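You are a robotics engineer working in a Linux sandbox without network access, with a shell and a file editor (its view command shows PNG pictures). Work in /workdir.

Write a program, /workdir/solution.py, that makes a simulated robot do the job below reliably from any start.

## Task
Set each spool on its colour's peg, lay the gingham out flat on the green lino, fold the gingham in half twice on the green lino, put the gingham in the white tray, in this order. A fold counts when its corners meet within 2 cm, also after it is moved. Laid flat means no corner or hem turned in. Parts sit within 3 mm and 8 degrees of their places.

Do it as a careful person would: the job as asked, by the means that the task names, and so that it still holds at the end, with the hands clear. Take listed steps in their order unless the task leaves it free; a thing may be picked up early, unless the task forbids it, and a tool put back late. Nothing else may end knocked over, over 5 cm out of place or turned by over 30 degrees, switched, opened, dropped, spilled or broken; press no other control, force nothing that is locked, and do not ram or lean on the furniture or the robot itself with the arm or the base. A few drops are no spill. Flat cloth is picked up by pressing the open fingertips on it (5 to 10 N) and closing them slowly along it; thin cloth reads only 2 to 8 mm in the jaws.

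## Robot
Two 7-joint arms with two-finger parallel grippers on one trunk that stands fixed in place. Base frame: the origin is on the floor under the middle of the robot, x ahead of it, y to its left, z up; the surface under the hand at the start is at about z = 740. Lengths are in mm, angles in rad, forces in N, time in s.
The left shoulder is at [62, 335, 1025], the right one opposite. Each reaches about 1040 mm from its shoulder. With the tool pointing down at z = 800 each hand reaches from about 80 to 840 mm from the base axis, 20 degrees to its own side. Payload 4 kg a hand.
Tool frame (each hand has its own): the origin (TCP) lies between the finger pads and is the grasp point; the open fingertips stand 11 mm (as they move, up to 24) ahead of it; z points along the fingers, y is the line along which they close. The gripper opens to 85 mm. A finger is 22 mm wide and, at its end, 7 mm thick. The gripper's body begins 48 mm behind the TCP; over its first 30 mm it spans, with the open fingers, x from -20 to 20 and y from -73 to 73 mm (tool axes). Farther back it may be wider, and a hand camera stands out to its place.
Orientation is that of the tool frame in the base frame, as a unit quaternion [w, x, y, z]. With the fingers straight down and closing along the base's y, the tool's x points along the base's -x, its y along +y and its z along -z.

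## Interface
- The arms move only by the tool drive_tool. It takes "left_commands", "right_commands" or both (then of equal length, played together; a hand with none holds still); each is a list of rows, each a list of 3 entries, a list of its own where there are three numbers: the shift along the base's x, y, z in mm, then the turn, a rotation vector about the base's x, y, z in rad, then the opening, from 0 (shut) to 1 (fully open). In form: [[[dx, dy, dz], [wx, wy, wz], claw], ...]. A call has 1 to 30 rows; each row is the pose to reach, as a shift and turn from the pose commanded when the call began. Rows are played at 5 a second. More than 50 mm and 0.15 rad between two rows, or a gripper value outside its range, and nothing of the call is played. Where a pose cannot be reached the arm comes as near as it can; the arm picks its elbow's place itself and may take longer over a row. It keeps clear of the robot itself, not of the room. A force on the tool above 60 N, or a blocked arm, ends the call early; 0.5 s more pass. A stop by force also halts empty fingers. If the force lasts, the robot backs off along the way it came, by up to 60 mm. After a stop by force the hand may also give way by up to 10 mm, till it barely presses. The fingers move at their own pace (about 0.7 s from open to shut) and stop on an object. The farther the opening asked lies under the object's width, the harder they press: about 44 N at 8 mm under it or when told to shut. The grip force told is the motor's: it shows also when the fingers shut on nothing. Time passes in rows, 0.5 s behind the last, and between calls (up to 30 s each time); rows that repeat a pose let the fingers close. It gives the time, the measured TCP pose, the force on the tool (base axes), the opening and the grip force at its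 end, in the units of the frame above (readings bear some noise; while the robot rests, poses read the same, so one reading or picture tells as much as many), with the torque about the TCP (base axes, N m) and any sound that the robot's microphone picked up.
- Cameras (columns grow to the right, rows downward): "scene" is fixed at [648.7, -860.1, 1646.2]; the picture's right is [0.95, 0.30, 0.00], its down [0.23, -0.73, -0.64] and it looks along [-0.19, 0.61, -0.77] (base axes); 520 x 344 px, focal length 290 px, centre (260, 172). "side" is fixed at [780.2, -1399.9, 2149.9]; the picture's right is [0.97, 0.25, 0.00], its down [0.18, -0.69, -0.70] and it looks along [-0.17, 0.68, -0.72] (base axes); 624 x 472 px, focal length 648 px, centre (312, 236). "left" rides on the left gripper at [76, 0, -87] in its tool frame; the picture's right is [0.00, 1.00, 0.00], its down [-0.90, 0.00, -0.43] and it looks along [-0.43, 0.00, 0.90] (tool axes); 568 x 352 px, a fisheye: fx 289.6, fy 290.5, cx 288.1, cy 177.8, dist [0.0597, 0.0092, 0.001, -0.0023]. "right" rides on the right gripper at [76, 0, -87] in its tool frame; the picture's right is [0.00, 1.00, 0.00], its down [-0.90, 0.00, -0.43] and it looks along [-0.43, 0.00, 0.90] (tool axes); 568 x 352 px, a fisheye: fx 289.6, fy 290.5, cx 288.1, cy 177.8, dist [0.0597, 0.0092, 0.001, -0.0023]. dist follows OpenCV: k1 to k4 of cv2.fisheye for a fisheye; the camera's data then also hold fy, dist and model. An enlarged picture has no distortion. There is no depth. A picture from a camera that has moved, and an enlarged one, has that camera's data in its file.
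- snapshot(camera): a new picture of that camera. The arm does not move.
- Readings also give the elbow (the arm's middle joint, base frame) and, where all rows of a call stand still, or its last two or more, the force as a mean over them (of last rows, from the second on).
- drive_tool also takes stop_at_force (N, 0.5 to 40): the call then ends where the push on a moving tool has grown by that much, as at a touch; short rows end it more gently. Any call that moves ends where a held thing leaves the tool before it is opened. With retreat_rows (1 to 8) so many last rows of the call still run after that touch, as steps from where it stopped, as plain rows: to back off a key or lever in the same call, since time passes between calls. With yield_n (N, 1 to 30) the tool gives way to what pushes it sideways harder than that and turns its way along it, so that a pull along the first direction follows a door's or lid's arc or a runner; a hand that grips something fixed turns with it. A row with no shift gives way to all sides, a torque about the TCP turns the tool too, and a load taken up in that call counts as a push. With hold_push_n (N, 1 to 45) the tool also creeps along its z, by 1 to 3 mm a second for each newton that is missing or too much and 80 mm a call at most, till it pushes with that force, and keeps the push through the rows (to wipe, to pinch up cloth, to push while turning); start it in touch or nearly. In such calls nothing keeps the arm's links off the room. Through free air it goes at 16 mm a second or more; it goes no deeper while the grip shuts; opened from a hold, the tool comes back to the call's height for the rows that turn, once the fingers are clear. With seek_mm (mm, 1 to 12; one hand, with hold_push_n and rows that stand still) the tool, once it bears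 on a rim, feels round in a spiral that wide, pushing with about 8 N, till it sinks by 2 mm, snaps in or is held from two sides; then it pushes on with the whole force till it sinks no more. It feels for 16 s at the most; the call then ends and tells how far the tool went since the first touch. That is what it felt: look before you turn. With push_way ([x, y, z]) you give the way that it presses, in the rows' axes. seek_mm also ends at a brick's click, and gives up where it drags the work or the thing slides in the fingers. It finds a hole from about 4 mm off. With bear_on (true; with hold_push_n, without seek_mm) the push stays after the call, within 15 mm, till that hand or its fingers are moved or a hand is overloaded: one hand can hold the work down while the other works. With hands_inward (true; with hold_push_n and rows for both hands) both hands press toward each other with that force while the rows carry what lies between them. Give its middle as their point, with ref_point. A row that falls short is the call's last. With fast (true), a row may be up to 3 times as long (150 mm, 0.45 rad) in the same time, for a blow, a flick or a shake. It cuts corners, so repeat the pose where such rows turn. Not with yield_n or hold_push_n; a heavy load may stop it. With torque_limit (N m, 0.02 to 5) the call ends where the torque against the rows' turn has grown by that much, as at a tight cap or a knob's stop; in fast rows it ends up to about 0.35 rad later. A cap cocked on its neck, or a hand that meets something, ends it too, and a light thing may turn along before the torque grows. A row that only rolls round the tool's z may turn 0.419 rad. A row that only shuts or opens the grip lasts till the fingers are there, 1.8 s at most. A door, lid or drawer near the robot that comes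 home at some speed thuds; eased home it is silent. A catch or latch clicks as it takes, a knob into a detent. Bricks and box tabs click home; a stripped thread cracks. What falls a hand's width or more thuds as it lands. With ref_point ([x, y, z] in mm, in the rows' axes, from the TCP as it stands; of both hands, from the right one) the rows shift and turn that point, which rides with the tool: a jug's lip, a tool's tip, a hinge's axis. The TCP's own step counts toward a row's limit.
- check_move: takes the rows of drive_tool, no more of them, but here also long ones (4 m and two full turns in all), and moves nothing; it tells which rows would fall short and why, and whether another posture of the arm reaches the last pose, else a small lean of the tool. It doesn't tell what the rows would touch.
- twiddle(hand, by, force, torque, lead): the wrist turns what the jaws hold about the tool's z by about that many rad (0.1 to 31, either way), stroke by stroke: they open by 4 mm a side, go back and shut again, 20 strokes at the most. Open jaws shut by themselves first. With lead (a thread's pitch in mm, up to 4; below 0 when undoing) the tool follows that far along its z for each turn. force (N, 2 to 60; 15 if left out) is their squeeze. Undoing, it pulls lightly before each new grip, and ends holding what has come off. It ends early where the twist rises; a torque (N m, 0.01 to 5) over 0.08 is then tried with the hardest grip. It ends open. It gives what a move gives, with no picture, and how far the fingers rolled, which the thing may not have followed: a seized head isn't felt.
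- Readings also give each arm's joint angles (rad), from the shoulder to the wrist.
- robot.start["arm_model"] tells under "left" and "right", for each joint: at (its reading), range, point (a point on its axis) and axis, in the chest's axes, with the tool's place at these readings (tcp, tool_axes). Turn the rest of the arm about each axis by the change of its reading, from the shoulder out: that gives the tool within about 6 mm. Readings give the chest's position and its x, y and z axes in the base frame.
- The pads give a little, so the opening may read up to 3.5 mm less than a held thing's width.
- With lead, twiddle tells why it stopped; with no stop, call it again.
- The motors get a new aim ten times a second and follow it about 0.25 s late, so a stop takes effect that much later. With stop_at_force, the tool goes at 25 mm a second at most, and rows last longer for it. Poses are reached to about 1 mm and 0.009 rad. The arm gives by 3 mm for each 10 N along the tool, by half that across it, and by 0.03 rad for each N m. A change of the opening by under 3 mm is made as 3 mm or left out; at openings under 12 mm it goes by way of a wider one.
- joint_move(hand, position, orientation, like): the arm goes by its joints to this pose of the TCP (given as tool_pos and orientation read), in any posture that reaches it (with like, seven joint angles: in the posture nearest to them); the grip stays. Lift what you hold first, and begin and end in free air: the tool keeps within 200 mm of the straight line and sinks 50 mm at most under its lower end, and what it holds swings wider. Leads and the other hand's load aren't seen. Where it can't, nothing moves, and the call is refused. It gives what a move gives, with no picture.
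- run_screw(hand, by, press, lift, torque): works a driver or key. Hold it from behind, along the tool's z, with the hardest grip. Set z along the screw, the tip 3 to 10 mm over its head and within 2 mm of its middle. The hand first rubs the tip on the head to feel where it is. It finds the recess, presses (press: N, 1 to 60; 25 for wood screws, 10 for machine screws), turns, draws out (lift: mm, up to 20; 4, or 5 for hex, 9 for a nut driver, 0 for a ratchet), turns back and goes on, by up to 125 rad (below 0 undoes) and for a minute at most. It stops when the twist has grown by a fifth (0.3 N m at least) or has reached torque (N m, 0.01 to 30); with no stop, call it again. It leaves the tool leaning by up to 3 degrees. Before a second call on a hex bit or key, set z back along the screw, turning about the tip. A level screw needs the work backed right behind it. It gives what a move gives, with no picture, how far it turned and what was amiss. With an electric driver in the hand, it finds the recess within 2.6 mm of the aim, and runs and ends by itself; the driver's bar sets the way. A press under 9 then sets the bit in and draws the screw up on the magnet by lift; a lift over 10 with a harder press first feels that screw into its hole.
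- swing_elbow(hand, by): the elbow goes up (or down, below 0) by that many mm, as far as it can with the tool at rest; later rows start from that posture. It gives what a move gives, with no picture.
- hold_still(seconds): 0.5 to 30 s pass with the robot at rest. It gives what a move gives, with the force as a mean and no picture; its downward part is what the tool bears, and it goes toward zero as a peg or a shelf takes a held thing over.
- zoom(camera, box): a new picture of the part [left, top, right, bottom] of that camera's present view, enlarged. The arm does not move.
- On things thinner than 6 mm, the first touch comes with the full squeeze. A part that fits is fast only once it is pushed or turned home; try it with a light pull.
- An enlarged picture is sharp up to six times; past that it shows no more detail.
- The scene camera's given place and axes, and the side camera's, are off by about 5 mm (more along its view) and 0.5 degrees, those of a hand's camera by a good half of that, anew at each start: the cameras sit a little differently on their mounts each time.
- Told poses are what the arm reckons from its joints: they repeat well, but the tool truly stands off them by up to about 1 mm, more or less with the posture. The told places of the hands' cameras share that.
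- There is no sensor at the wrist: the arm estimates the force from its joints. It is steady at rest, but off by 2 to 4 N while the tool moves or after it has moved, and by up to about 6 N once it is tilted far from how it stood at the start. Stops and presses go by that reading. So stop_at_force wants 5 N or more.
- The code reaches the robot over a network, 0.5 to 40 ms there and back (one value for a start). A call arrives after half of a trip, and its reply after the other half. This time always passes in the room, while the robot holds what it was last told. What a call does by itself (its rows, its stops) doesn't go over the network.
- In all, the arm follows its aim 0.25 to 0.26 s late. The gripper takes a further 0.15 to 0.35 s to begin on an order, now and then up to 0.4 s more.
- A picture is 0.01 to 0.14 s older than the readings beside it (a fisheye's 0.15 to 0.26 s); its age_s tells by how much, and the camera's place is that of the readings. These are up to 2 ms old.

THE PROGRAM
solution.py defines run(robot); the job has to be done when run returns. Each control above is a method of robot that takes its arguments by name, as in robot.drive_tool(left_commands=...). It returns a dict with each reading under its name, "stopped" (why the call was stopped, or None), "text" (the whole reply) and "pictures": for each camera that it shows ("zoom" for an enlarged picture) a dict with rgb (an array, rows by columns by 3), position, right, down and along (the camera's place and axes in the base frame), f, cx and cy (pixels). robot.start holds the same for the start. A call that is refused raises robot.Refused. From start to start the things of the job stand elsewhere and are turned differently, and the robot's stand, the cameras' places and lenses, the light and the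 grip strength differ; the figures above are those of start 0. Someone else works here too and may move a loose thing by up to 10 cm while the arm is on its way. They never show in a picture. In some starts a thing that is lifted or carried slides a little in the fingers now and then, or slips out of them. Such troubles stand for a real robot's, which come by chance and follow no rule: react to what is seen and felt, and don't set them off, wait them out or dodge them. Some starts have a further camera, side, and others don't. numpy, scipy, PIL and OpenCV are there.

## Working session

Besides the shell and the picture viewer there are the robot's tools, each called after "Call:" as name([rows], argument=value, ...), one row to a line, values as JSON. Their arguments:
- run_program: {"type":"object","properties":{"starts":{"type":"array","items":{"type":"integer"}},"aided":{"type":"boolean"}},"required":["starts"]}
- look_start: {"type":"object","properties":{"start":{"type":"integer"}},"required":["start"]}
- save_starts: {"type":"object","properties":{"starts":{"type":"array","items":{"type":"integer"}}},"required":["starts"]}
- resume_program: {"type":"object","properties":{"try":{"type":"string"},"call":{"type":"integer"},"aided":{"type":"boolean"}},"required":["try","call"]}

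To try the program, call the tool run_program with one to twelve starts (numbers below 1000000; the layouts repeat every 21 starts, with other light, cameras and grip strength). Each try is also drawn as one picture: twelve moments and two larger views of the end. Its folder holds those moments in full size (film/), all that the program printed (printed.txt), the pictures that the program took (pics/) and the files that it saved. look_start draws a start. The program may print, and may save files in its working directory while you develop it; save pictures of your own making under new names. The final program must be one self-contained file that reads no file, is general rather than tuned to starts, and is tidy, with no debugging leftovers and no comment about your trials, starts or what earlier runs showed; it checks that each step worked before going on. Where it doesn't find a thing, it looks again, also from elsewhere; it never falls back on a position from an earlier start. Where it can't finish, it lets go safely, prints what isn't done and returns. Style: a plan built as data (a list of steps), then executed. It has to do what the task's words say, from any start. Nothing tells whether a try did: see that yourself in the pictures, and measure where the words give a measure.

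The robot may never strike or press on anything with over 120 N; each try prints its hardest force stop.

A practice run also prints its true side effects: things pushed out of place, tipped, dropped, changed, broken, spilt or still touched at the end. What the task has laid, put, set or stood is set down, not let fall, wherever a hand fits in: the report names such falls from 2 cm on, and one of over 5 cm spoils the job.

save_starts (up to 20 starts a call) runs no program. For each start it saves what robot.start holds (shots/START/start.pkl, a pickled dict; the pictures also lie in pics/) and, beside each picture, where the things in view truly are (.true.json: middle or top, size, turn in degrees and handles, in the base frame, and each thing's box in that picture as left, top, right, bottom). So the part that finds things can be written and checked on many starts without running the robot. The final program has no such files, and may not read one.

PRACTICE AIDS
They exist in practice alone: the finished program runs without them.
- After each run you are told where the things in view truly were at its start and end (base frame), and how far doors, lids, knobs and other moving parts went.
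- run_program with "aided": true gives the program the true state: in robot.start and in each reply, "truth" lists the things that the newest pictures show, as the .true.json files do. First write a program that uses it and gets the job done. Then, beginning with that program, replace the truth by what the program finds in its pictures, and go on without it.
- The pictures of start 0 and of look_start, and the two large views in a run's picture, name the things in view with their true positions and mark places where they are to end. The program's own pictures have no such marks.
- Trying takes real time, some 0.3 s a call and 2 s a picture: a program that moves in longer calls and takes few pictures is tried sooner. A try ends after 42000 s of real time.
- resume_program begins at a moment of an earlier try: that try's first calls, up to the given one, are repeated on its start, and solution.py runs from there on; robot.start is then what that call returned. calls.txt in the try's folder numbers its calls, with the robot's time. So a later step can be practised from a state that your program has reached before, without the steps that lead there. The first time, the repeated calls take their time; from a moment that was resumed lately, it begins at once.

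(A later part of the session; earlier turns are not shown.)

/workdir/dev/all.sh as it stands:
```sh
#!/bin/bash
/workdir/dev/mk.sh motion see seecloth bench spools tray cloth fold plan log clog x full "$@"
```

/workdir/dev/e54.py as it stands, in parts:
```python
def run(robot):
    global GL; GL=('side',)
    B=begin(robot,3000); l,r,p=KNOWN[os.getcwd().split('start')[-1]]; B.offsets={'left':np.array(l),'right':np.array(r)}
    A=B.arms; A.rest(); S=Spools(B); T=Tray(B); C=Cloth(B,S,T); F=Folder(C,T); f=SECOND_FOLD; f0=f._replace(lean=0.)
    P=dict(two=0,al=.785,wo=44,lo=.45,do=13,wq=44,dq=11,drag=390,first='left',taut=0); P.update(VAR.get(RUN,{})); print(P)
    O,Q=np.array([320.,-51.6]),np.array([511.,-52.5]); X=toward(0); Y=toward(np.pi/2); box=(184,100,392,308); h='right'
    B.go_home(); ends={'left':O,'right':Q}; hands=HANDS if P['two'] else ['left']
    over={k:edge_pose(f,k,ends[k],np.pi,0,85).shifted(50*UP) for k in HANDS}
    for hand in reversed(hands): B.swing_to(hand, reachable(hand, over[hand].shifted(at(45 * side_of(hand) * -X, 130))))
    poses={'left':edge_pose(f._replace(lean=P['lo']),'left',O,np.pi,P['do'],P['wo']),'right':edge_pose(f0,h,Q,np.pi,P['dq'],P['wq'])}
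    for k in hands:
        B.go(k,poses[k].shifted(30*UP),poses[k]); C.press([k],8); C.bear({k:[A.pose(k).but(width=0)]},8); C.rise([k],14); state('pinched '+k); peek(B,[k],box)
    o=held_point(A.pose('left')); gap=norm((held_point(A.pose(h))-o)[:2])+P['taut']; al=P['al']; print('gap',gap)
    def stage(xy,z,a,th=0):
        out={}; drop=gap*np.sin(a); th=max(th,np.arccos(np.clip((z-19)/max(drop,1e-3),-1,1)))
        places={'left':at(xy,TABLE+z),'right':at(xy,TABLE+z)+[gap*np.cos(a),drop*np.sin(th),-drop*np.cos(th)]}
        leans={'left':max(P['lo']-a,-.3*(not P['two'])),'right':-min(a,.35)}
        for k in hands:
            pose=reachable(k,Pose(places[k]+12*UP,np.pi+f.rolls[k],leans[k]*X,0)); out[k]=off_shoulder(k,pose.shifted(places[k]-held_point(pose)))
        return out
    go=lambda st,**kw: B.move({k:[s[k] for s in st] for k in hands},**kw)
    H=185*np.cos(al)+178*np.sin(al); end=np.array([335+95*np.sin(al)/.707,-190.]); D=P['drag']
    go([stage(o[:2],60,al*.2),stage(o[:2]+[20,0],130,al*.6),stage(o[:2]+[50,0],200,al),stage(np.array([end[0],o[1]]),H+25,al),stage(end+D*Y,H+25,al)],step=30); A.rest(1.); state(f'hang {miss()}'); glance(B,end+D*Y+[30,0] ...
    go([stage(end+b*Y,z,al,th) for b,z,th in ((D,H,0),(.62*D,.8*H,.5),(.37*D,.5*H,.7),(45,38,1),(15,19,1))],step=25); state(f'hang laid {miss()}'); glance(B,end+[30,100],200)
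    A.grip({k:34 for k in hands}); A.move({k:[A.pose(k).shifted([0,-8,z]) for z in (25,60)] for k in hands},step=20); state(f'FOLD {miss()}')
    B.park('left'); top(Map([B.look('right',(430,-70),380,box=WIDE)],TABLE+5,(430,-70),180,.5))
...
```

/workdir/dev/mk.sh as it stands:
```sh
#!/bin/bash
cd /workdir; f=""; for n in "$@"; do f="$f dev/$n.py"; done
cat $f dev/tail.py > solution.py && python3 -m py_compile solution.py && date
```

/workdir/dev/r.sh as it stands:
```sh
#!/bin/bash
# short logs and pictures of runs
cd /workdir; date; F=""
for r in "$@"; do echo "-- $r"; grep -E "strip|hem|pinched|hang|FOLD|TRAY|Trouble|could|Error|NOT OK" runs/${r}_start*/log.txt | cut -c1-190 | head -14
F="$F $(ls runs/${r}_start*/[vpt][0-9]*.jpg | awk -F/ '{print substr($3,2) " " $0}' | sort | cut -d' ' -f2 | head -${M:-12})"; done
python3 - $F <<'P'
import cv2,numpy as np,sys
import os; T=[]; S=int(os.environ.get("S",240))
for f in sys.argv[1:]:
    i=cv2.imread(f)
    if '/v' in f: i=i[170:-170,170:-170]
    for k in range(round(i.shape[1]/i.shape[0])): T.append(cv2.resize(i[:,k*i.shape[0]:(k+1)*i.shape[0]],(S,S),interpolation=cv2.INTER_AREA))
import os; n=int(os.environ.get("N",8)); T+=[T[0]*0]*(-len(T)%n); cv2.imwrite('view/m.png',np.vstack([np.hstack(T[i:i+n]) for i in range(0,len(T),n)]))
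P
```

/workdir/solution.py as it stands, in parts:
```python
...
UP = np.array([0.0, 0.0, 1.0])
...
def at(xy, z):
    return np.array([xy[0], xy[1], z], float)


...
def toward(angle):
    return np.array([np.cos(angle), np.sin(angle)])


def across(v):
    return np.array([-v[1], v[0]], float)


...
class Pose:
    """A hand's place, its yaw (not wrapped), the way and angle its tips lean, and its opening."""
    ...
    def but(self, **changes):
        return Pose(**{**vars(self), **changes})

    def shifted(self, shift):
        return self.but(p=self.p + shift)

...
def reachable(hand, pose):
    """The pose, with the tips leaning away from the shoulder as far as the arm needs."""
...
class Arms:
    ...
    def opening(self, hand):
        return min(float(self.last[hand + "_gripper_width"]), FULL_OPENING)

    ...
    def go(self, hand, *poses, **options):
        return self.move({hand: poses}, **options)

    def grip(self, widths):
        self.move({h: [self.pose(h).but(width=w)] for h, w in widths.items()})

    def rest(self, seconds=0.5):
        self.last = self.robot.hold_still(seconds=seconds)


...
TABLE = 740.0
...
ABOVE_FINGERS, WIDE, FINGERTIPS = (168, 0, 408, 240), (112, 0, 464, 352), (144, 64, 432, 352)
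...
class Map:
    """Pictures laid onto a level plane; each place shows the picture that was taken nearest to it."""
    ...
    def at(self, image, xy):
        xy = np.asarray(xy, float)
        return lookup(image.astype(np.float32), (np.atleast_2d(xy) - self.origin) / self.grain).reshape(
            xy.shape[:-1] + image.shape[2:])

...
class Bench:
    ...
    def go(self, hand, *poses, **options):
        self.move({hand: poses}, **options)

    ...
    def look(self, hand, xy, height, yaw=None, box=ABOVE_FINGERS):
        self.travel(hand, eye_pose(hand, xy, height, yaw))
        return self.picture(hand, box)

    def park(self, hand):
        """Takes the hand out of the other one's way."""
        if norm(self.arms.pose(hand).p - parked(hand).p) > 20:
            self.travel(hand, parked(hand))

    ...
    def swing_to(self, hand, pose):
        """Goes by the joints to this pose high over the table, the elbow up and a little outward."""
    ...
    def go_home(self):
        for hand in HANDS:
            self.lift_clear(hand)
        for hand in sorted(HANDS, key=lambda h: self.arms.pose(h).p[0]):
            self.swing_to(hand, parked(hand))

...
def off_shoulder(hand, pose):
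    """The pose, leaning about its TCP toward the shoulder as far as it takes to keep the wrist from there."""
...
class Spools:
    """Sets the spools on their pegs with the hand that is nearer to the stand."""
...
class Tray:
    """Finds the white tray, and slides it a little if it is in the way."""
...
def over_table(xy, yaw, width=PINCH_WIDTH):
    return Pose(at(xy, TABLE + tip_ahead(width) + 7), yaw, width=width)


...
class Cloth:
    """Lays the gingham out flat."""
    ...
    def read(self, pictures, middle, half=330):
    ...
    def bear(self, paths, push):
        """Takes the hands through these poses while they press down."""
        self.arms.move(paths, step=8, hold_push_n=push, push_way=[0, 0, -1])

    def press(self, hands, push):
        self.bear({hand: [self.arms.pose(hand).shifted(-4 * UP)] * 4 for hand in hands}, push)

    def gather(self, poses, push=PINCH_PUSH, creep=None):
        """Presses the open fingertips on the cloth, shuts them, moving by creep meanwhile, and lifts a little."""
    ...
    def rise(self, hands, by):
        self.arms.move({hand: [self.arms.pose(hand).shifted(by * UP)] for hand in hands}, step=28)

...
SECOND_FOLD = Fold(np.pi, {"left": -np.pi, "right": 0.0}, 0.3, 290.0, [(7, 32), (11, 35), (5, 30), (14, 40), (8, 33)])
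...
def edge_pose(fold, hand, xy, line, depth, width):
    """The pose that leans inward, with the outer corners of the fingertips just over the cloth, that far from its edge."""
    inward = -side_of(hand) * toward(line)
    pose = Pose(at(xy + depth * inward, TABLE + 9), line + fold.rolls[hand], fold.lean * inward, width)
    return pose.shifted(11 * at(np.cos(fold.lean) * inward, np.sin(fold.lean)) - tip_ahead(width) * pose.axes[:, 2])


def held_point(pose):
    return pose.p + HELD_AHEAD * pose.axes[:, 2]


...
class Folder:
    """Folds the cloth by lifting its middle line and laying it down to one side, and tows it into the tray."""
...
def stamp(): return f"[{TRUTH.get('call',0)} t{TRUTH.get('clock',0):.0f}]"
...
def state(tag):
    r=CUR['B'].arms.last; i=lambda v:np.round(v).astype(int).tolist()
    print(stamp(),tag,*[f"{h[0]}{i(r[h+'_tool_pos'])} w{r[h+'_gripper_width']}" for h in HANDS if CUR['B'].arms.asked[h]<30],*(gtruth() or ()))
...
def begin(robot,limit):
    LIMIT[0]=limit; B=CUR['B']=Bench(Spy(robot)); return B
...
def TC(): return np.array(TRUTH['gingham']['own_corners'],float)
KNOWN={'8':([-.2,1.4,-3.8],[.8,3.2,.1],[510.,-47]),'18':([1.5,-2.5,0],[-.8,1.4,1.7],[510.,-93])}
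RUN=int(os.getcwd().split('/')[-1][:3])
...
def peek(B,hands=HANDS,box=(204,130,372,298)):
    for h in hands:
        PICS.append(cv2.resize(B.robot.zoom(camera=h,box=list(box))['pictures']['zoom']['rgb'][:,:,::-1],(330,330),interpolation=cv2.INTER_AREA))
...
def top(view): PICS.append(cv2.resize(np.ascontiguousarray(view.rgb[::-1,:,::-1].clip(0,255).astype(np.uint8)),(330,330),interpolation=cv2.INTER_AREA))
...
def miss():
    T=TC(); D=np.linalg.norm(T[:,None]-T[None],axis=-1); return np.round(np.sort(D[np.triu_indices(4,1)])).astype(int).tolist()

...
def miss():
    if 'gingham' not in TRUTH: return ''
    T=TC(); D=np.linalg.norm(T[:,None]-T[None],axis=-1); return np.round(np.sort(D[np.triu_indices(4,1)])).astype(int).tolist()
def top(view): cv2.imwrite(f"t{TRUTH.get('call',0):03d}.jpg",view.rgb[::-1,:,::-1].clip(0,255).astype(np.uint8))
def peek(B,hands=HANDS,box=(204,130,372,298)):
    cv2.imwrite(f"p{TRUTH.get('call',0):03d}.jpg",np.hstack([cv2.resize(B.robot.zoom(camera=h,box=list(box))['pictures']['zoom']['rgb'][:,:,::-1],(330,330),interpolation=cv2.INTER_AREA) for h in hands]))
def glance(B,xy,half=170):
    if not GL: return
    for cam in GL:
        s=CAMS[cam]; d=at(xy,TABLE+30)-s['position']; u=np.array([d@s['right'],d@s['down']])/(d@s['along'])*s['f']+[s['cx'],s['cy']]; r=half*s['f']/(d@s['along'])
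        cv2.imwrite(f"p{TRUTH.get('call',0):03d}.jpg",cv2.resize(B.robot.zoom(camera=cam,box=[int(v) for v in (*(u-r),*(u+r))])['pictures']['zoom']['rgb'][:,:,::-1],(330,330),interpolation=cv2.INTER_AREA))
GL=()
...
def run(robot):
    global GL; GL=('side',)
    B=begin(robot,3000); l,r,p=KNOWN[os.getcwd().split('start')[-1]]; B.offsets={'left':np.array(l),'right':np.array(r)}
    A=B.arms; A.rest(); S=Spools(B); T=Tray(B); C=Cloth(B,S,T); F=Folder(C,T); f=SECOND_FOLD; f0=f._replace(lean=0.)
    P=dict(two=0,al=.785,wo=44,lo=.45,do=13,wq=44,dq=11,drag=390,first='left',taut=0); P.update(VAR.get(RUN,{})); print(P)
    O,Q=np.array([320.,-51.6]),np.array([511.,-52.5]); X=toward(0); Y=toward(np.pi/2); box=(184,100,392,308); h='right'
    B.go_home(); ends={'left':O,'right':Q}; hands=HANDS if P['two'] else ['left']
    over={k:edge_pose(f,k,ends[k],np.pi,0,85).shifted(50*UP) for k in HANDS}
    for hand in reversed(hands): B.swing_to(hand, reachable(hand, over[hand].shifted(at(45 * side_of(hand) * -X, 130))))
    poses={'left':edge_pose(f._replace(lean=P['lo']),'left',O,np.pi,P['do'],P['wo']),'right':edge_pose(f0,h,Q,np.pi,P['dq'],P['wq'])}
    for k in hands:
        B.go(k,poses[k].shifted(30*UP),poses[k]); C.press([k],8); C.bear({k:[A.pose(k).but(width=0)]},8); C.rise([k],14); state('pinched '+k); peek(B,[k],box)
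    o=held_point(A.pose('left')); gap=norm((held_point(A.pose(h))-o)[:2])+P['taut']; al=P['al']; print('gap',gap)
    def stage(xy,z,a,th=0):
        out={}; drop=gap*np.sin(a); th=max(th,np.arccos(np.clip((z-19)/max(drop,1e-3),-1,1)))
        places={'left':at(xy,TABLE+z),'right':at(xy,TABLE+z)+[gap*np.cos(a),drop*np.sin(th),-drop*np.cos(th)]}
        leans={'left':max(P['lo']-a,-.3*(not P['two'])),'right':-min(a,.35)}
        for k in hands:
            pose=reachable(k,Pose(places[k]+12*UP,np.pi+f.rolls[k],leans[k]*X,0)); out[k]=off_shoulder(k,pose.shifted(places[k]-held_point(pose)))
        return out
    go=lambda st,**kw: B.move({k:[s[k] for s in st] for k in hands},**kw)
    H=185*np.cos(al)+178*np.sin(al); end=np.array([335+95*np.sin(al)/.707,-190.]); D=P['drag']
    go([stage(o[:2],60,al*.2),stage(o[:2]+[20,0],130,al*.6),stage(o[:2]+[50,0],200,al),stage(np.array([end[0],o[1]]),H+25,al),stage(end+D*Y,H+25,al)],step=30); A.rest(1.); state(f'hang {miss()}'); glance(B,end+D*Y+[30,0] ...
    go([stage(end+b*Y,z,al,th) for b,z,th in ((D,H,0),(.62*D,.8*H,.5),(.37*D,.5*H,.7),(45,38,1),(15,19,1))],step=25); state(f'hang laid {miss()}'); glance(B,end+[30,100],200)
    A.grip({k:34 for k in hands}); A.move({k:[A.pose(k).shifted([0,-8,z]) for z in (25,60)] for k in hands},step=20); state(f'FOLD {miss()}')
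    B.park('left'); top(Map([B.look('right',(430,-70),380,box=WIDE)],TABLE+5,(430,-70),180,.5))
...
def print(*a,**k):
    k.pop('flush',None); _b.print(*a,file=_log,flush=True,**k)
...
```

Call:
resume_program(try="106_start8", call=164, aided=true)

```text
start 8: the program ran to its end; ended at 369 s after 20 calls; force stops 0; side effects: cover fabric is still touched; picture: runs/126_start8/film.png
truly, at the start (base frame, mm): red linen spool middle [493.0, 207.0, 769.0], turned -90.0 degrees; green linen spool middle [641.0, 231.0, 769.0], turned -14.0 degrees; blue linen spool middle [373.0, 207.0, 769.0], turned -90.0 degrees; yellow linen spool middle [433.0, 207.0, 769.0], turned -90.0 degrees; black linen spool middle [553.0, 207.0, 769.0], turned -90.0 degrees; gingham middle [778.0, 235.0, 759.0], its own corners [[781.0, 200.0, 742.0], [794.0, 108.0, 756.0], [798.0, 100.0, 763.0], [672.0, 289.0, 741.0]], 27% lying open; green lino top [590.0, -85.0, 740.0], turned -90.0 degrees; fabric tray top [476.0, -430.0, 744.0], turned -73.0 degrees; thread stand middle [493.0, 295.0, 772.0], turned -90.0 degrees; thread board middle [493.0, 255.0, 744.0], turned -90.0 degrees; white tray middle [476.0, -430.0, 755.0], turned -73.0 degrees; yellow painting t-shirt middle [766.0, -410.0, 775.0], its own corners (two of the hem, then the upper outer ends) [[847.0, -415.0, 742.0], [771.0, -433.0, 741.0], [750.0, -312.0, 741.0], [827.0, -483.0, 743.0]], the middle of its top edge [674.0, -357.0, 742.0], 17% lying open
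truly, at the end (base frame, mm): red linen spool middle [493.0, 207.0, 769.0], turned -90.0 degrees; green linen spool middle [672.0, 236.0, 754.0], turned -90.0 degrees; blue linen spool middle [373.0, 207.0, 769.0], turned -90.0 degrees; yellow linen spool middle [433.0, 207.0, 769.0], turned -90.0 degrees; black linen spool middle [553.0, 207.0, 769.0], turned -90.0 degrees; gingham middle [452.0, 64.0, 810.0], its own corners [[459.0, 153.0, 744.0], [457.0, 144.0, 741.0], [454.0, 70.0, 741.0], [457.0, 150.0, 746.0]], 12% lying open; green lino top [590.0, -85.0, 740.0], turned -90.0 degrees; fabric tray top [476.0, -430.0, 744.0], turned -73.0 degrees; thread board middle [493.0, 255.0, 744.0], turned -90.0 degrees; thread stand middle [493.0, 295.0, 772.0], turned -90.0 degrees; binding leaflet middle [982.0, 150.0, 873.0], turned -90.0 degrees
EXC
```

```bash
cd /workdir && S=300 N=6 M=12 dev/r.sh 125 126
```

```text
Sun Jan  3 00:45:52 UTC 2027
-- 125
[8 t348] pinched left l[334, -51, 777] w2.8 [[494, 128, 742], [494, -228, 741], [496, -230, 743], [495, 121, 749]] 0.48
[11 t355] hang [15, 18, 21, 49, 55, 64] l[433, 199, 1033] w2.8 [[439, 183, 769], [424, 185, 770], [434, 168, 777], [457, 227, 782]] 0.1
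[14 t360] hang laid [8, 23, 28, 30, 35, 39] l[434, -175, 772] w2.8 [[450, 53, 741], [444, 48, 741], [445, 18, 741], [472, 46, 745]] 0.26
[17 t363] FOLD [7, 23, 27, 30, 35, 39] [[450, 53, 741], [445, 48, 741], [445, 18, 741], [472, 46, 745]] 0.26
-- 126
[9 t351] pinched left l[334, -51, 778] w2.8 [[495, 128, 742], [497, -229, 741], [498, -230, 742], [496, 121, 749]] 0.48
[14 t360] pinched right l[334, -51, 778] w2.8 r[489, -53, 775] w3.6 [[513, 112, 742], [512, -213, 741], [514, -214, 742], [513, 104, 749]] 0.45
[17 t366] hang [16, 17, 32, 35, 48, 63] l[430, 200, 1033] w2.8 r[537, 197, 928] w3.6 [[462, 206, 770], [462, 191, 774], [467, 175, 778], [464, 238, 785]] 0.1
[20 t369]   NOT OK {'left': (array([ 430., -175.,  771.]), 0.0, array([0., 0.]), array([430.,  38., 946.]), 0.0, [0.038, 0.749, -1.133, 1.546, 0.698, 1.297, 1.876]), 'right': (array([540., -
    go([stage(end+b*Y,z,al,th) for b,z,th in ((D,H,0),(.62*D,.8*H,.5),(.37*D,.5*H,.7),(45,38,1),(15,19,1))],step=25); state(f'hang laid {miss()}'); glance(B,end+[30,100],200)
    raise Trouble(self.arms.last["stopped"] or "a pose is out of reach")
<run_path>.Trouble: a pose is out of reach
```

View /workdir/view/m.png

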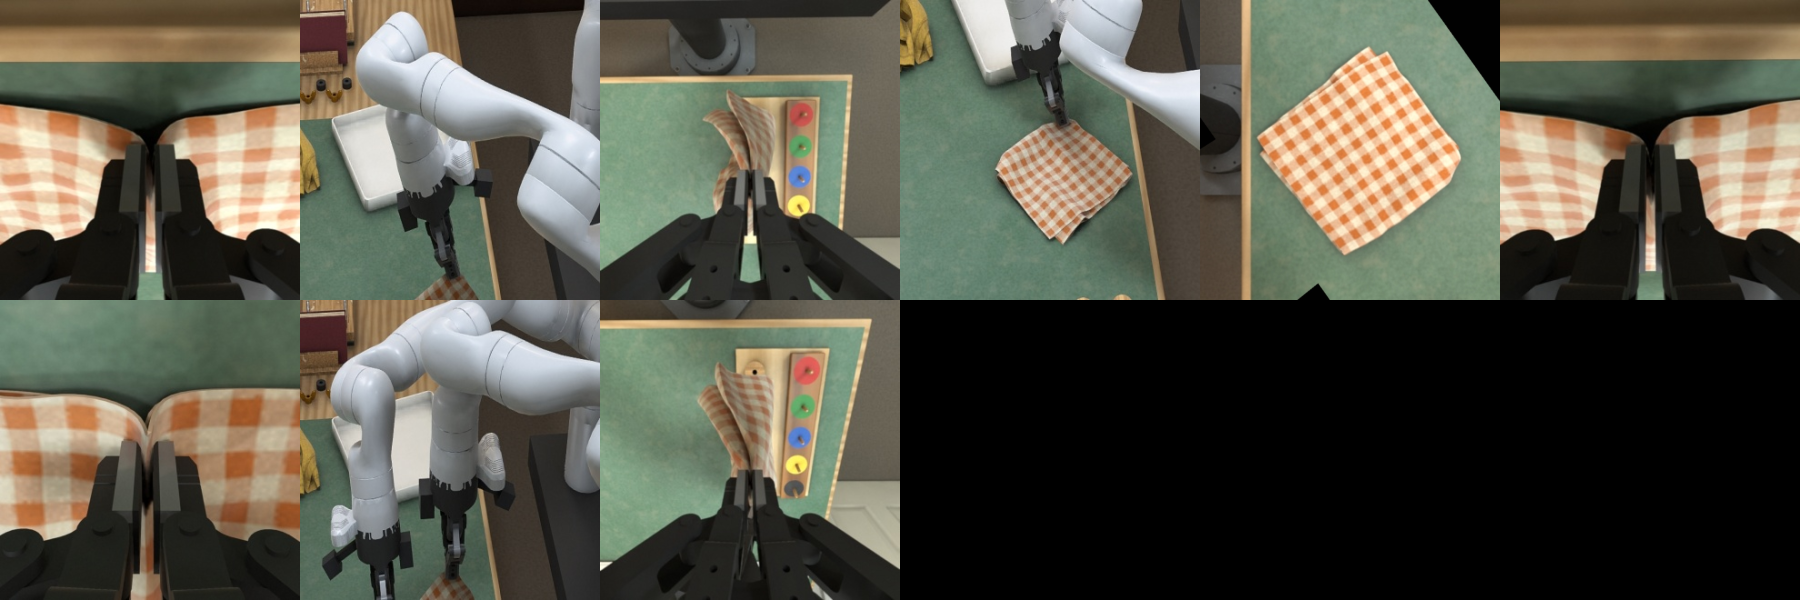

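```bash
cd /workdir && cat > dev/e55.py <<'E'
def run(robot):
    global GL; GL=('side',)
    B=begin(robot,3000); l,r,p=KNOWN[os.getcwd().split('start')[-1]]; B.offsets={'left':np.array(l),'right':np.array(r)}
    A=B.arms; A.rest(); S=Spools(B); T=Tray(B); C=Cloth(B,S,T); F=Folder(C,T); f=SECOND_FOLD; f0=f._replace(lean=0.)
    P=dict(al=.785,wo=44,lo=.45,do=13,crease=(),drag=450,path=((1,1),(.65,.88),(.37,.55)),again=0,tilt=0); P.update(VAR.get(RUN,{})); print(P)
    O,Q=np.array([320.,-51.6]),np.array([511.,-52.5]); X=toward(0); Y=toward(np.pi/2); box=(184,100,392,308); h='left'
    B.go_home()
    for d,w in P['crease']:
        pose=over_table(Q-d*X,np.pi,w); C.gather({'right':pose},10); peek(B,['right'],box); A.go('right',pose.but(width=0)); A.grip({'right':w}); C.rise(['right'],30); peek(B,['right'],box)
    B.park('right')
    pose=edge_pose(f._replace(lean=P['lo']),h,O,np.pi,P['do'],P['wo']); B.swing_to(h, reachable(h,pose.but(lean=.3*X).shifted([-30,0,170])))
    B.go(h,pose.shifted(30*UP),pose); C.press([h],8); C.bear({h:[A.pose(h).but(width=0)]},8); C.rise([h],14); state('pinched')
    o=held_point(A.pose(h)); al=P['al']; way=toward(np.radians(225)); yaw=-np.pi/4
    def stage(xy,z,a,y=0.,tilt=0):
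        place=at(xy,TABLE+z); pose=reachable(h,Pose(place+12*UP,y,(P['lo']-a)*toward(y)+tilt*way,0)); return off_shoulder(h,pose.shifted(place-held_point(pose)))
    H=250; end=np.array([340.,-190.]); D=P['drag']
    def tell(tag):
        c=TC(); e=held_point(A.pose(h)); print(stamp(),tag,miss(),np.round(np.column_stack([(e[:2]-c[:,:2])@way,(c[:,:2]-e[:2])@across(way),c[:,2]-TABLE])).astype(int).tolist(),A.opening(h))
    B.go(h,stage(o[:2],60,al*.2),stage(o[:2]+[20,0],130,al*.6),stage(o[:2]+[70,0],200,al),stage(o[:2]+[120,0],H+30,al),step=30)
    for i in range(1+P['again']):
        B.go(h,stage(end-D*way,H+30,al,yaw),step=30); A.rest(1.); tell('hang'); peek(B,[h],(150,0,426,276)); glance(B,end-D*way+[0,60],260)
        B.go(h,*[stage(end-b*D*way,z*H,al,yaw,P['tilt']*(1-b)) for b,z in P['path']],stage(end-45*way,38,al,yaw,P['tilt']),stage(end-10*way,19,al,yaw,P['tilt']),step=25); tell('hang laid')
        if i<P['again']: B.go(h,stage(end-60*way,150,al,yaw),stage(end-150*way,H+30,al,yaw),step=30)
    A.grip({h:34}); A.go(h,*[A.pose(h).shifted(at(8*way,z)) for z in (25,60)],step=20); state(f'FOLD {miss()}')
    B.park('left'); top(Map([B.look('right',(430,-100),380,box=WIDE)],TABLE+5,(430,-100),140,.5))
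VAR={128:dict(crease=[(22,44)]),129:dict(crease=[(14,32)])}
E
dev/all.sh e55 && python3 -c "import ast;ast.parse(open('solution.py').read())"
```

```text
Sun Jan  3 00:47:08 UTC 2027
```

Call:
resume_program(try="106_start8", call=164, aided=true)

```text
start 8: the program ran to its end; ended at 358 s after 10 calls; force stops 0; side effects: cover fabric is still touched; picture: runs/127_start8/film.png
truly, at the start (base frame, mm): red linen spool middle [493.0, 207.0, 769.0], turned -90.0 degrees; green linen spool middle [641.0, 231.0, 769.0], turned -14.0 degrees; blue linen spool middle [373.0, 207.0, 769.0], turned -90.0 degrees; yellow linen spool middle [433.0, 207.0, 769.0], turned -90.0 degrees; black linen spool middle [553.0, 207.0, 769.0], turned -90.0 degrees; gingham middle [778.0, 235.0, 759.0], its own corners [[781.0, 200.0, 742.0], [794.0, 108.0, 756.0], [798.0, 100.0, 763.0], [672.0, 289.0, 741.0]], 27% lying open; green lino top [590.0, -85.0, 740.0], turned -90.0 degrees; fabric tray top [476.0, -430.0, 744.0], turned -73.0 degrees; thread stand middle [493.0, 295.0, 772.0], turned -90.0 degrees; thread board middle [493.0, 255.0, 744.0], turned -90.0 degrees; white tray middle [476.0, -430.0, 755.0], turned -73.0 degrees; yellow painting t-shirt middle [766.0, -410.0, 775.0], its own corners (two of the hem, then the upper outer ends) [[847.0, -415.0, 742.0], [771.0, -433.0, 741.0], [750.0, -312.0, 741.0], [827.0, -483.0, 743.0]], the middle of its top edge [674.0, -357.0, 742.0], 17% lying open
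truly, at the end (base frame, mm): red linen spool middle [493.0, 207.0, 769.0], turned -90.0 degrees; green linen spool middle [672.0, 236.0, 754.0], turned -90.0 degrees; blue linen spool middle [373.0, 207.0, 769.0], turned -90.0 degrees; yellow linen spool middle [433.0, 207.0, 769.0], turned -90.0 degrees; black linen spool middle [553.0, 207.0, 769.0], turned -90.0 degrees; gingham middle [653.0, 104.0, 890.0], its own corners [[689.0, 115.0, 770.0], [674.0, 106.0, 772.0], [650.0, 103.0, 776.0], [702.0, 113.0, 784.0]], 10% lying open; green lino top [590.0, -85.0, 740.0], turned -90.0 degrees; fabric tray top [476.0, -430.0, 744.0], turned -73.0 degrees; white tray middle [476.0, -430.0, 755.0], turned -73.0 degrees; thread board middle [493.0, 255.0, 744.0], turned -90.0 degrees; thread stand middle [493.0, 295.0, 772.0], turned -90.0 degrees; binding leaflet middle [982.0, 150.0, 873.0], turned -90.0 degrees; wing nut middle [627.0, -620.0, 751.0], turned -10.0 degrees; black collar middle [595.0, -665.0, 746.0], turned -90.0 degrees
EXC
```

Call:
resume_program(try="106_start8", call=164, aided=true)

```text
start 8: the program ran to its end; ended at 375 s after 20 calls; force stops 0; side effects: cover fabric is still touched; picture: runs/128_start8/film.png
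truly, at the start (base frame, mm): red linen spool middle [493.0, 207.0, 769.0], turned -90.0 degrees; green linen spool middle [641.0, 231.0, 769.0], turned -14.0 degrees; blue linen spool middle [373.0, 207.0, 769.0], turned -90.0 degrees; yellow linen spool middle [433.0, 207.0, 769.0], turned -90.0 degrees; black linen spool middle [553.0, 207.0, 769.0], turned -90.0 degrees; gingham middle [778.0, 235.0, 759.0], its own corners [[781.0, 200.0, 742.0], [794.0, 108.0, 756.0], [798.0, 100.0, 763.0], [672.0, 289.0, 741.0]], 27% lying open; green lino top [590.0, -85.0, 740.0], turned -90.0 degrees; fabric tray top [476.0, -430.0, 744.0], turned -73.0 degrees; thread stand middle [493.0, 295.0, 772.0], turned -90.0 degrees; thread board middle [493.0, 255.0, 744.0], turned -90.0 degrees; white tray middle [476.0, -430.0, 755.0], turned -73.0 degrees; yellow painting t-shirt middle [766.0, -410.0, 775.0], its own corners (two of the hem, then the upper outer ends) [[847.0, -415.0, 742.0], [771.0, -433.0, 741.0], [750.0, -312.0, 741.0], [827.0, -483.0, 743.0]], the middle of its top edge [674.0, -357.0, 742.0], 17% lying open
truly, at the end (base frame, mm): red linen spool middle [493.0, 207.0, 769.0], turned -90.0 degrees; green linen spool middle [672.0, 236.0, 754.0], turned -90.0 degrees; blue linen spool middle [373.0, 207.0, 769.0], turned -90.0 degrees; yellow linen spool middle [433.0, 207.0, 769.0], turned -90.0 degrees; black linen spool middle [553.0, 207.0, 769.0], turned -90.0 degrees; gingham middle [651.0, 112.0, 884.0], its own corners [[683.0, 139.0, 764.0], [678.0, 124.0, 767.0], [659.0, 109.0, 769.0], [701.0, 138.0, 779.0]], 10% lying open; green lino top [590.0, -85.0, 740.0], turned -90.0 degrees; fabric tray top [476.0, -430.0, 744.0], turned -73.0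 degrees; white tray middle [476.0, -430.0, 755.0], turned -73.0 degrees; thread board middle [493.0, 255.0, 744.0], turned -90.0 degrees; thread stand middle [493.0, 295.0, 772.0], turned -90.0 degrees; binding leaflet middle [982.0, 150.0, 873.0], turned -90.0 degrees; wing nut middle [627.0, -620.0, 751.0], turned -10.0 degrees; black collar middle [595.0, -665.0, 746.0], turned -90.0 degrees
EXC
```

```bash
cd /workdir && S=300 N=5 M=12 dev/r.sh 127 128
```

```text
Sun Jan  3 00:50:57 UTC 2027
-- 127
[8 t351] pinched l[333, -51, 777] w2.8 [[497, 128, 742], [498, -229, 741], [501, -231, 742], [498, 121, 749]] 0.48
[10 t358]   NOT OK {'left': (array([ 657.,  127., 1032.]), -0.79, array([0.1, 0.1]), array([ 639.,  112., 1031.]), -0.71, [0.133, 1.152, -1.74, 0.654, 1.548, 2.051, 3.051])} None ['left hand
    B.go(h,stage(end-D*way,H+30,al,yaw),step=30); A.rest(1.); tell('hang'); peek(B,[h],(150,0,426,276)); glance(B,end-D*way+[0,60],260)
    raise Trouble(self.arms.last["stopped"] or "a pose is out of reach")
<run_path>.Trouble: a pose is out of reach
-- 128
[7 t349] pinched r[488, -53, 789] w3.6 [[526, 108, 742], [529, -209, 741], [533, -210, 742], [527, 99, 750]] 0.47
[18 t369] pinched l[334, -51, 776] w4.0 [[509, 120, 742], [515, -217, 741], [517, -218, 743], [510, 113, 749]] 0.47
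[20 t375]   NOT OK {'left': (array([ 657.,  127., 1032.]), -0.79, array([0.1, 0.1]), array([ 641.,  113., 1030.]), -0.72, [0.129, 1.155, -1.745, 0.665, 1.564, 2.049, 3.056])} None ['left han
    B.go(h,stage(end-D*way,H+30,al,yaw),step=30); A.rest(1.); tell('hang'); peek(B,[h],(150,0,426,276)); glance(B,end-D*way+[0,60],260)
    raise Trouble(self.arms.last["stopped"] or "a pose is out of reach")
<run_path>.Trouble: a pose is out of reachls: cannot access 'runs/127_start*/[vpt][0-9]*.jpg': No such file or directory
```

```bash
cd /workdir && python3 - <<'E'
s=open('dev/e55.py').read()
s=s.replace("O,np.pi,P['do'],P['wo']); B.swing_to","O,np.pi,P['do'],P['wo']).but(yaw=np.pi); B.swing_to")
s=s.replace("Pose(place+12*UP,y,(P","Pose(place+12*UP,y+np.pi,(P")
s=s[:s.index('VAR={')]+"VAR={130:dict(crease=[(22,44)]),131:dict(crease=[(14,32)])}\n"
open('dev/e55.py','w').write(s)
E
dev/all.sh e55 && python3 -c "import ast;ast.parse(open('solution.py').read())"; ls runs | tail -2
```

```text
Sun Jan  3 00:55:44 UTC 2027
127_start8
128_start8
```

Call:
resume_program(try="106_start8", call=164, aided=true)

```text
start 8: the program ran to its end; ended at 374 s after 21 calls; force stops 0; side effects: none; picture: runs/129_start8/film.png
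truly, at the start (base frame, mm): red linen spool middle [493.0, 207.0, 769.0], turned -90.0 degrees; green linen spool middle [641.0, 231.0, 769.0], turned -14.0 degrees; blue linen spool middle [373.0, 207.0, 769.0], turned -90.0 degrees; yellow linen spool middle [433.0, 207.0, 769.0], turned -90.0 degrees; black linen spool middle [553.0, 207.0, 769.0], turned -90.0 degrees; gingham middle [778.0, 235.0, 759.0], its own corners [[781.0, 200.0, 742.0], [794.0, 108.0, 756.0], [798.0, 100.0, 763.0], [672.0, 289.0, 741.0]], 27% lying open; green lino top [590.0, -85.0, 740.0], turned -90.0 degrees; fabric tray top [476.0, -430.0, 744.0], turned -73.0 degrees; thread stand middle [493.0, 295.0, 772.0], turned -90.0 degrees; thread board middle [493.0, 255.0, 744.0], turned -90.0 degrees; white tray middle [476.0, -430.0, 755.0], turned -73.0 degrees; yellow painting t-shirt middle [766.0, -410.0, 775.0], its own corners (two of the hem, then the upper outer ends) [[847.0, -415.0, 742.0], [771.0, -433.0, 741.0], [750.0, -312.0, 741.0], [827.0, -483.0, 743.0]], the middle of its top edge [674.0, -357.0, 742.0], 17% lying open
truly, at the end (base frame, mm): red linen spool middle [493.0, 207.0, 769.0], turned -90.0 degrees; green linen spool middle [672.0, 236.0, 754.0], turned -90.0 degrees; blue linen spool middle [373.0, 207.0, 769.0], turned -90.0 degrees; yellow linen spool middle [433.0, 207.0, 769.0], turned -90.0 degrees; black linen spool middle [553.0, 207.0, 769.0], turned -90.0 degrees; gingham middle [424.0, -106.0, 749.0], its own corners [[516.0, -15.0, 744.0], [515.0, -29.0, 742.0], [451.0, -43.0, 741.0], [517.0, -27.0, 748.0]], 24% lying open; green lino top [590.0, -85.0, 740.0], turned -90.0 degrees; fabric tray top [476.0, -430.0, 744.0], turned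 -73.0 degrees; thread stand middle [493.0, 295.0, 772.0], turned -90.0 degrees; thread board middle [493.0, 255.0, 744.0], turned -90.0 degrees; white tray middle [476.0, -430.0, 755.0], turned -73.0 degrees
```

```bash
cd /workdir && S=300 N=5 M=12 dev/r.sh 129
```

```text
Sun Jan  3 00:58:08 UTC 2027
-- 129
[9 t350] pinched l[334, -51, 777] w3.6 [[496, 128, 742], [499, -229, 741], [501, -231, 742], [497, 121, 748]] 0.48
[12 t357] hang [14, 23, 27, 31, 41, 55] [[53, 28, 31], [39, 25, 32], [17, 8, 35], [58, 43, 47]] 3.2
[15 t362] hang laid [6, 11, 13, 63, 66, 68] [[233, 1, 4], [223, 9, 2], [171, -26, 1], [226, 9, 7]] 3.6
[17 t365] FOLD [7, 13, 14, 66, 68, 71] [[516, -15, 744], [515, -29, 742], [451, -43, 741], [517, -27, 748]] 0.24
```

View /workdir/view/m.png

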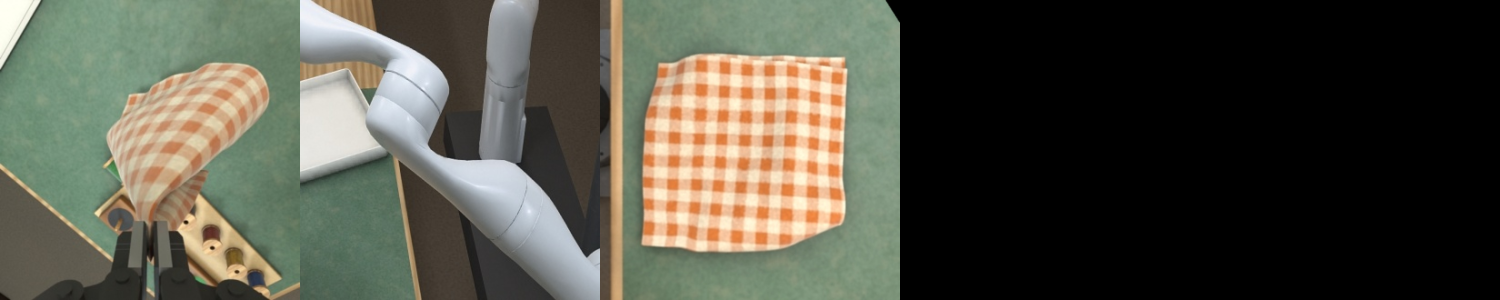

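```bash
cd /workdir && python3 - <<'E'
s=open('dev/e54.py').read()
s=s.replace("C.press([k],8); C.bear({k:[A.pose(k).but(width=0)]},8)","n=8 if k=='left' else P['push']; C.press([k],n); C.bear({k:[A.pose(k).but(width=0)]},n)")
s=s.replace("P=dict(two=0,al=.785","P=dict(push=5,two=1,al=.35").replace("drag=390","drag=335").replace("335+95*np.sin(al)/.707,-190.","335+60*np.sin(al),-215.")
s=s.replace("for k in hands:\n        B.go(k,poses","for k in (hands if P['first']=='left' else hands[::-1]):\n        B.go(k,poses")
s=s.replace("glance(B,end+D*Y+[30,0],260); peek(B,['left'],(112,0,464,352))","peek(B,hands,(150,0,426,276))").replace("; glance(B,end+[30,100],200)","")
s=s.replace("stage(o[:2]+[20,0],130,al*.6),stage(o[:2]+[50,0],200,al)","stage(o[:2],130,al*.6),stage(o[:2],200,al)")
s=s[:s.index('VAR={')]+"VAR={131:dict(al=.05,first='right')}\n"
open('dev/e54.py','w').write(s)
E
dev/all.sh e54 && python3 -c "import ast;ast.parse(open('solution.py').read())"
```

```text
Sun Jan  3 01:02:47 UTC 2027
```

Call:
resume_program(try="106_start8", call=164, aided=true)

```text
start 8: the program ran to its end; ended at 381 s after 26 calls; force stops 0; side effects: none; picture: runs/130_start8/film.png
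truly, at the start (base frame, mm): red linen spool middle [493.0, 207.0, 769.0], turned -90.0 degrees; green linen spool middle [641.0, 231.0, 769.0], turned -14.0 degrees; blue linen spool middle [373.0, 207.0, 769.0], turned -90.0 degrees; yellow linen spool middle [433.0, 207.0, 769.0], turned -90.0 degrees; black linen spool middle [553.0, 207.0, 769.0], turned -90.0 degrees; gingham middle [778.0, 235.0, 759.0], its own corners [[781.0, 200.0, 742.0], [794.0, 108.0, 756.0], [798.0, 100.0, 763.0], [672.0, 289.0, 741.0]], 27% lying open; green lino top [590.0, -85.0, 740.0], turned -90.0 degrees; fabric tray top [476.0, -430.0, 744.0], turned -73.0 degrees; thread stand middle [493.0, 295.0, 772.0], turned -90.0 degrees; thread board middle [493.0, 255.0, 744.0], turned -90.0 degrees; white tray middle [476.0, -430.0, 755.0], turned -73.0 degrees; yellow painting t-shirt middle [766.0, -410.0, 775.0], its own corners (two of the hem, then the upper outer ends) [[847.0, -415.0, 742.0], [771.0, -433.0, 741.0], [750.0, -312.0, 741.0], [827.0, -483.0, 743.0]], the middle of its top edge [674.0, -357.0, 742.0], 17% lying open
truly, at the end (base frame, mm): red linen spool middle [493.0, 207.0, 769.0], turned -90.0 degrees; green linen spool middle [672.0, 236.0, 754.0], turned -90.0 degrees; blue linen spool middle [373.0, 207.0, 769.0], turned -90.0 degrees; yellow linen spool middle [433.0, 207.0, 769.0], turned -90.0 degrees; black linen spool middle [553.0, 207.0, 769.0], turned -90.0 degrees; gingham middle [408.0, -103.0, 745.0], its own corners [[460.0, 15.0, 743.0], [457.0, 9.0, 741.0], [471.0, -6.0, 741.0], [457.0, 10.0, 751.0]], 26% lying open; green lino top [590.0, -85.0, 740.0], turned -90.0 degrees; fabric tray top [476.0, -430.0, 744.0], turned -73.0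 degrees; thread stand middle [493.0, 295.0, 772.0], turned -90.0 degrees; thread board middle [493.0, 255.0, 744.0], turned -90.0 degrees; white tray middle [476.0, -430.0, 755.0], turned -73.0 degrees
```

Call:
resume_program(try="106_start8", call=164, aided=true)

```text
start 8: the program ran to its end; ended at 383 s after 26 calls; force stops 0; side effects: none; picture: runs/131_start8/film.png
truly, at the start (base frame, mm): red linen spool middle [493.0, 207.0, 769.0], turned -90.0 degrees; green linen spool middle [641.0, 231.0, 769.0], turned -14.0 degrees; blue linen spool middle [373.0, 207.0, 769.0], turned -90.0 degrees; yellow linen spool middle [433.0, 207.0, 769.0], turned -90.0 degrees; black linen spool middle [553.0, 207.0, 769.0], turned -90.0 degrees; gingham middle [778.0, 235.0, 759.0], its own corners [[781.0, 200.0, 742.0], [794.0, 108.0, 756.0], [798.0, 100.0, 763.0], [672.0, 289.0, 741.0]], 27% lying open; green lino top [590.0, -85.0, 740.0], turned -90.0 degrees; fabric tray top [476.0, -430.0, 744.0], turned -73.0 degrees; thread stand middle [493.0, 295.0, 772.0], turned -90.0 degrees; thread board middle [493.0, 255.0, 744.0], turned -90.0 degrees; white tray middle [476.0, -430.0, 755.0], turned -73.0 degrees; yellow painting t-shirt middle [766.0, -410.0, 775.0], its own corners (two of the hem, then the upper outer ends) [[847.0, -415.0, 742.0], [771.0, -433.0, 741.0], [750.0, -312.0, 741.0], [827.0, -483.0, 743.0]], the middle of its top edge [674.0, -357.0, 742.0], 17% lying open
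truly, at the end (base frame, mm): red linen spool middle [493.0, 207.0, 769.0], turned -90.0 degrees; green linen spool middle [672.0, 236.0, 754.0], turned -90.0 degrees; blue linen spool middle [373.0, 207.0, 769.0], turned -90.0 degrees; yellow linen spool middle [433.0, 207.0, 769.0], turned -90.0 degrees; black linen spool middle [553.0, 207.0, 769.0], turned -90.0 degrees; gingham middle [426.0, -121.0, 744.0], its own corners [[513.0, -28.0, 744.0], [511.0, -33.0, 742.0], [522.0, -49.0, 741.0], [509.0, -33.0, 751.0]], 26% lying open; green lino top [590.0, -85.0, 740.0], turned -90.0 degrees; fabric tray top [476.0, -430.0, 744.0], turned -73.0 degrees; thread stand middle [493.0, 295.0, 772.0], turned -90.0 degrees; thread board middle [493.0, 255.0, 744.0], turned -90.0 degrees; white tray middle [476.0, -430.0, 755.0], turned -73.0 degrees
```

```bash
cd /workdir && S=300 N=5 M=12 dev/r.sh 130 131
```

```text
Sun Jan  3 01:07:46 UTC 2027
-- 130
[9 t351] pinched left l[334, -51, 778] w2.8 [[495, 128, 742], [497, -229, 741], [498, -230, 742], [496, 121, 749]] 0.48
[14 t356] pinched right l[334, -51, 778] w2.8 r[489, -53, 777] w3.2 [[513, 111, 742], [512, -213, 741], [514, -214, 742], [513, 104, 750]] 0.45
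[17 t363] hang [14, 20, 28, 30, 42, 54] l[354, 120, 1011] w2.8 r[499, 118, 961] w3.2 [[471, 136, 773], [468, 122, 774], [471, 95, 782], [466, 149, 787]] 0.07
[20 t367] hang laid [7, 10, 10, 21, 23, 23] l[355, -200, 773] w2.8 r[500, -149, 771] w3.2 [[465, 10, 743], [461, 4, 741], [475, -11, 741], [462, 5, 751]] 0.24
[22 t372] FOLD [7, 10, 10, 21, 23, 24] [[460, 15, 743], [457, 9, 741], [471, -6, 741], [457, 10, 751]] 0.26
-- 131
[9 t354] pinched right r[489, -53, 778] w3.6 [[526, 110, 742], [528, -212, 741], [533, -212, 742], [528, 100, 748]] 0.48
[14 t360] pinched left l[333, -52, 777] w2.8 r[489, -53, 778] w3.6 [[516, 111, 742], [518, -214, 741], [522, -213, 742], [517, 101, 748]] 0.46
[17 t365] hang [15, 16, 23, 26, 39, 45] l[333, 120, 969] w2.8 r[488, 120, 964] w3.6 [[509, 133, 773], [511, 117, 775], [510, 95, 780], [500, 139, 783]] 0.06
[20 t370] hang laid [5, 9, 10, 18, 22, 22] l[333, -200, 772] w3.2 r[490, -192, 774] w3.2 [[513, -28, 743], [511, -33, 742], [521, -48, 741], [509, -33, 751]] 0.25
[22 t374] FOLD [6, 9, 9, 19, 23, 23] [[513, -28, 744], [511, -33, 742], [522, -49, 741], [509, -33, 751]] 0.26
```

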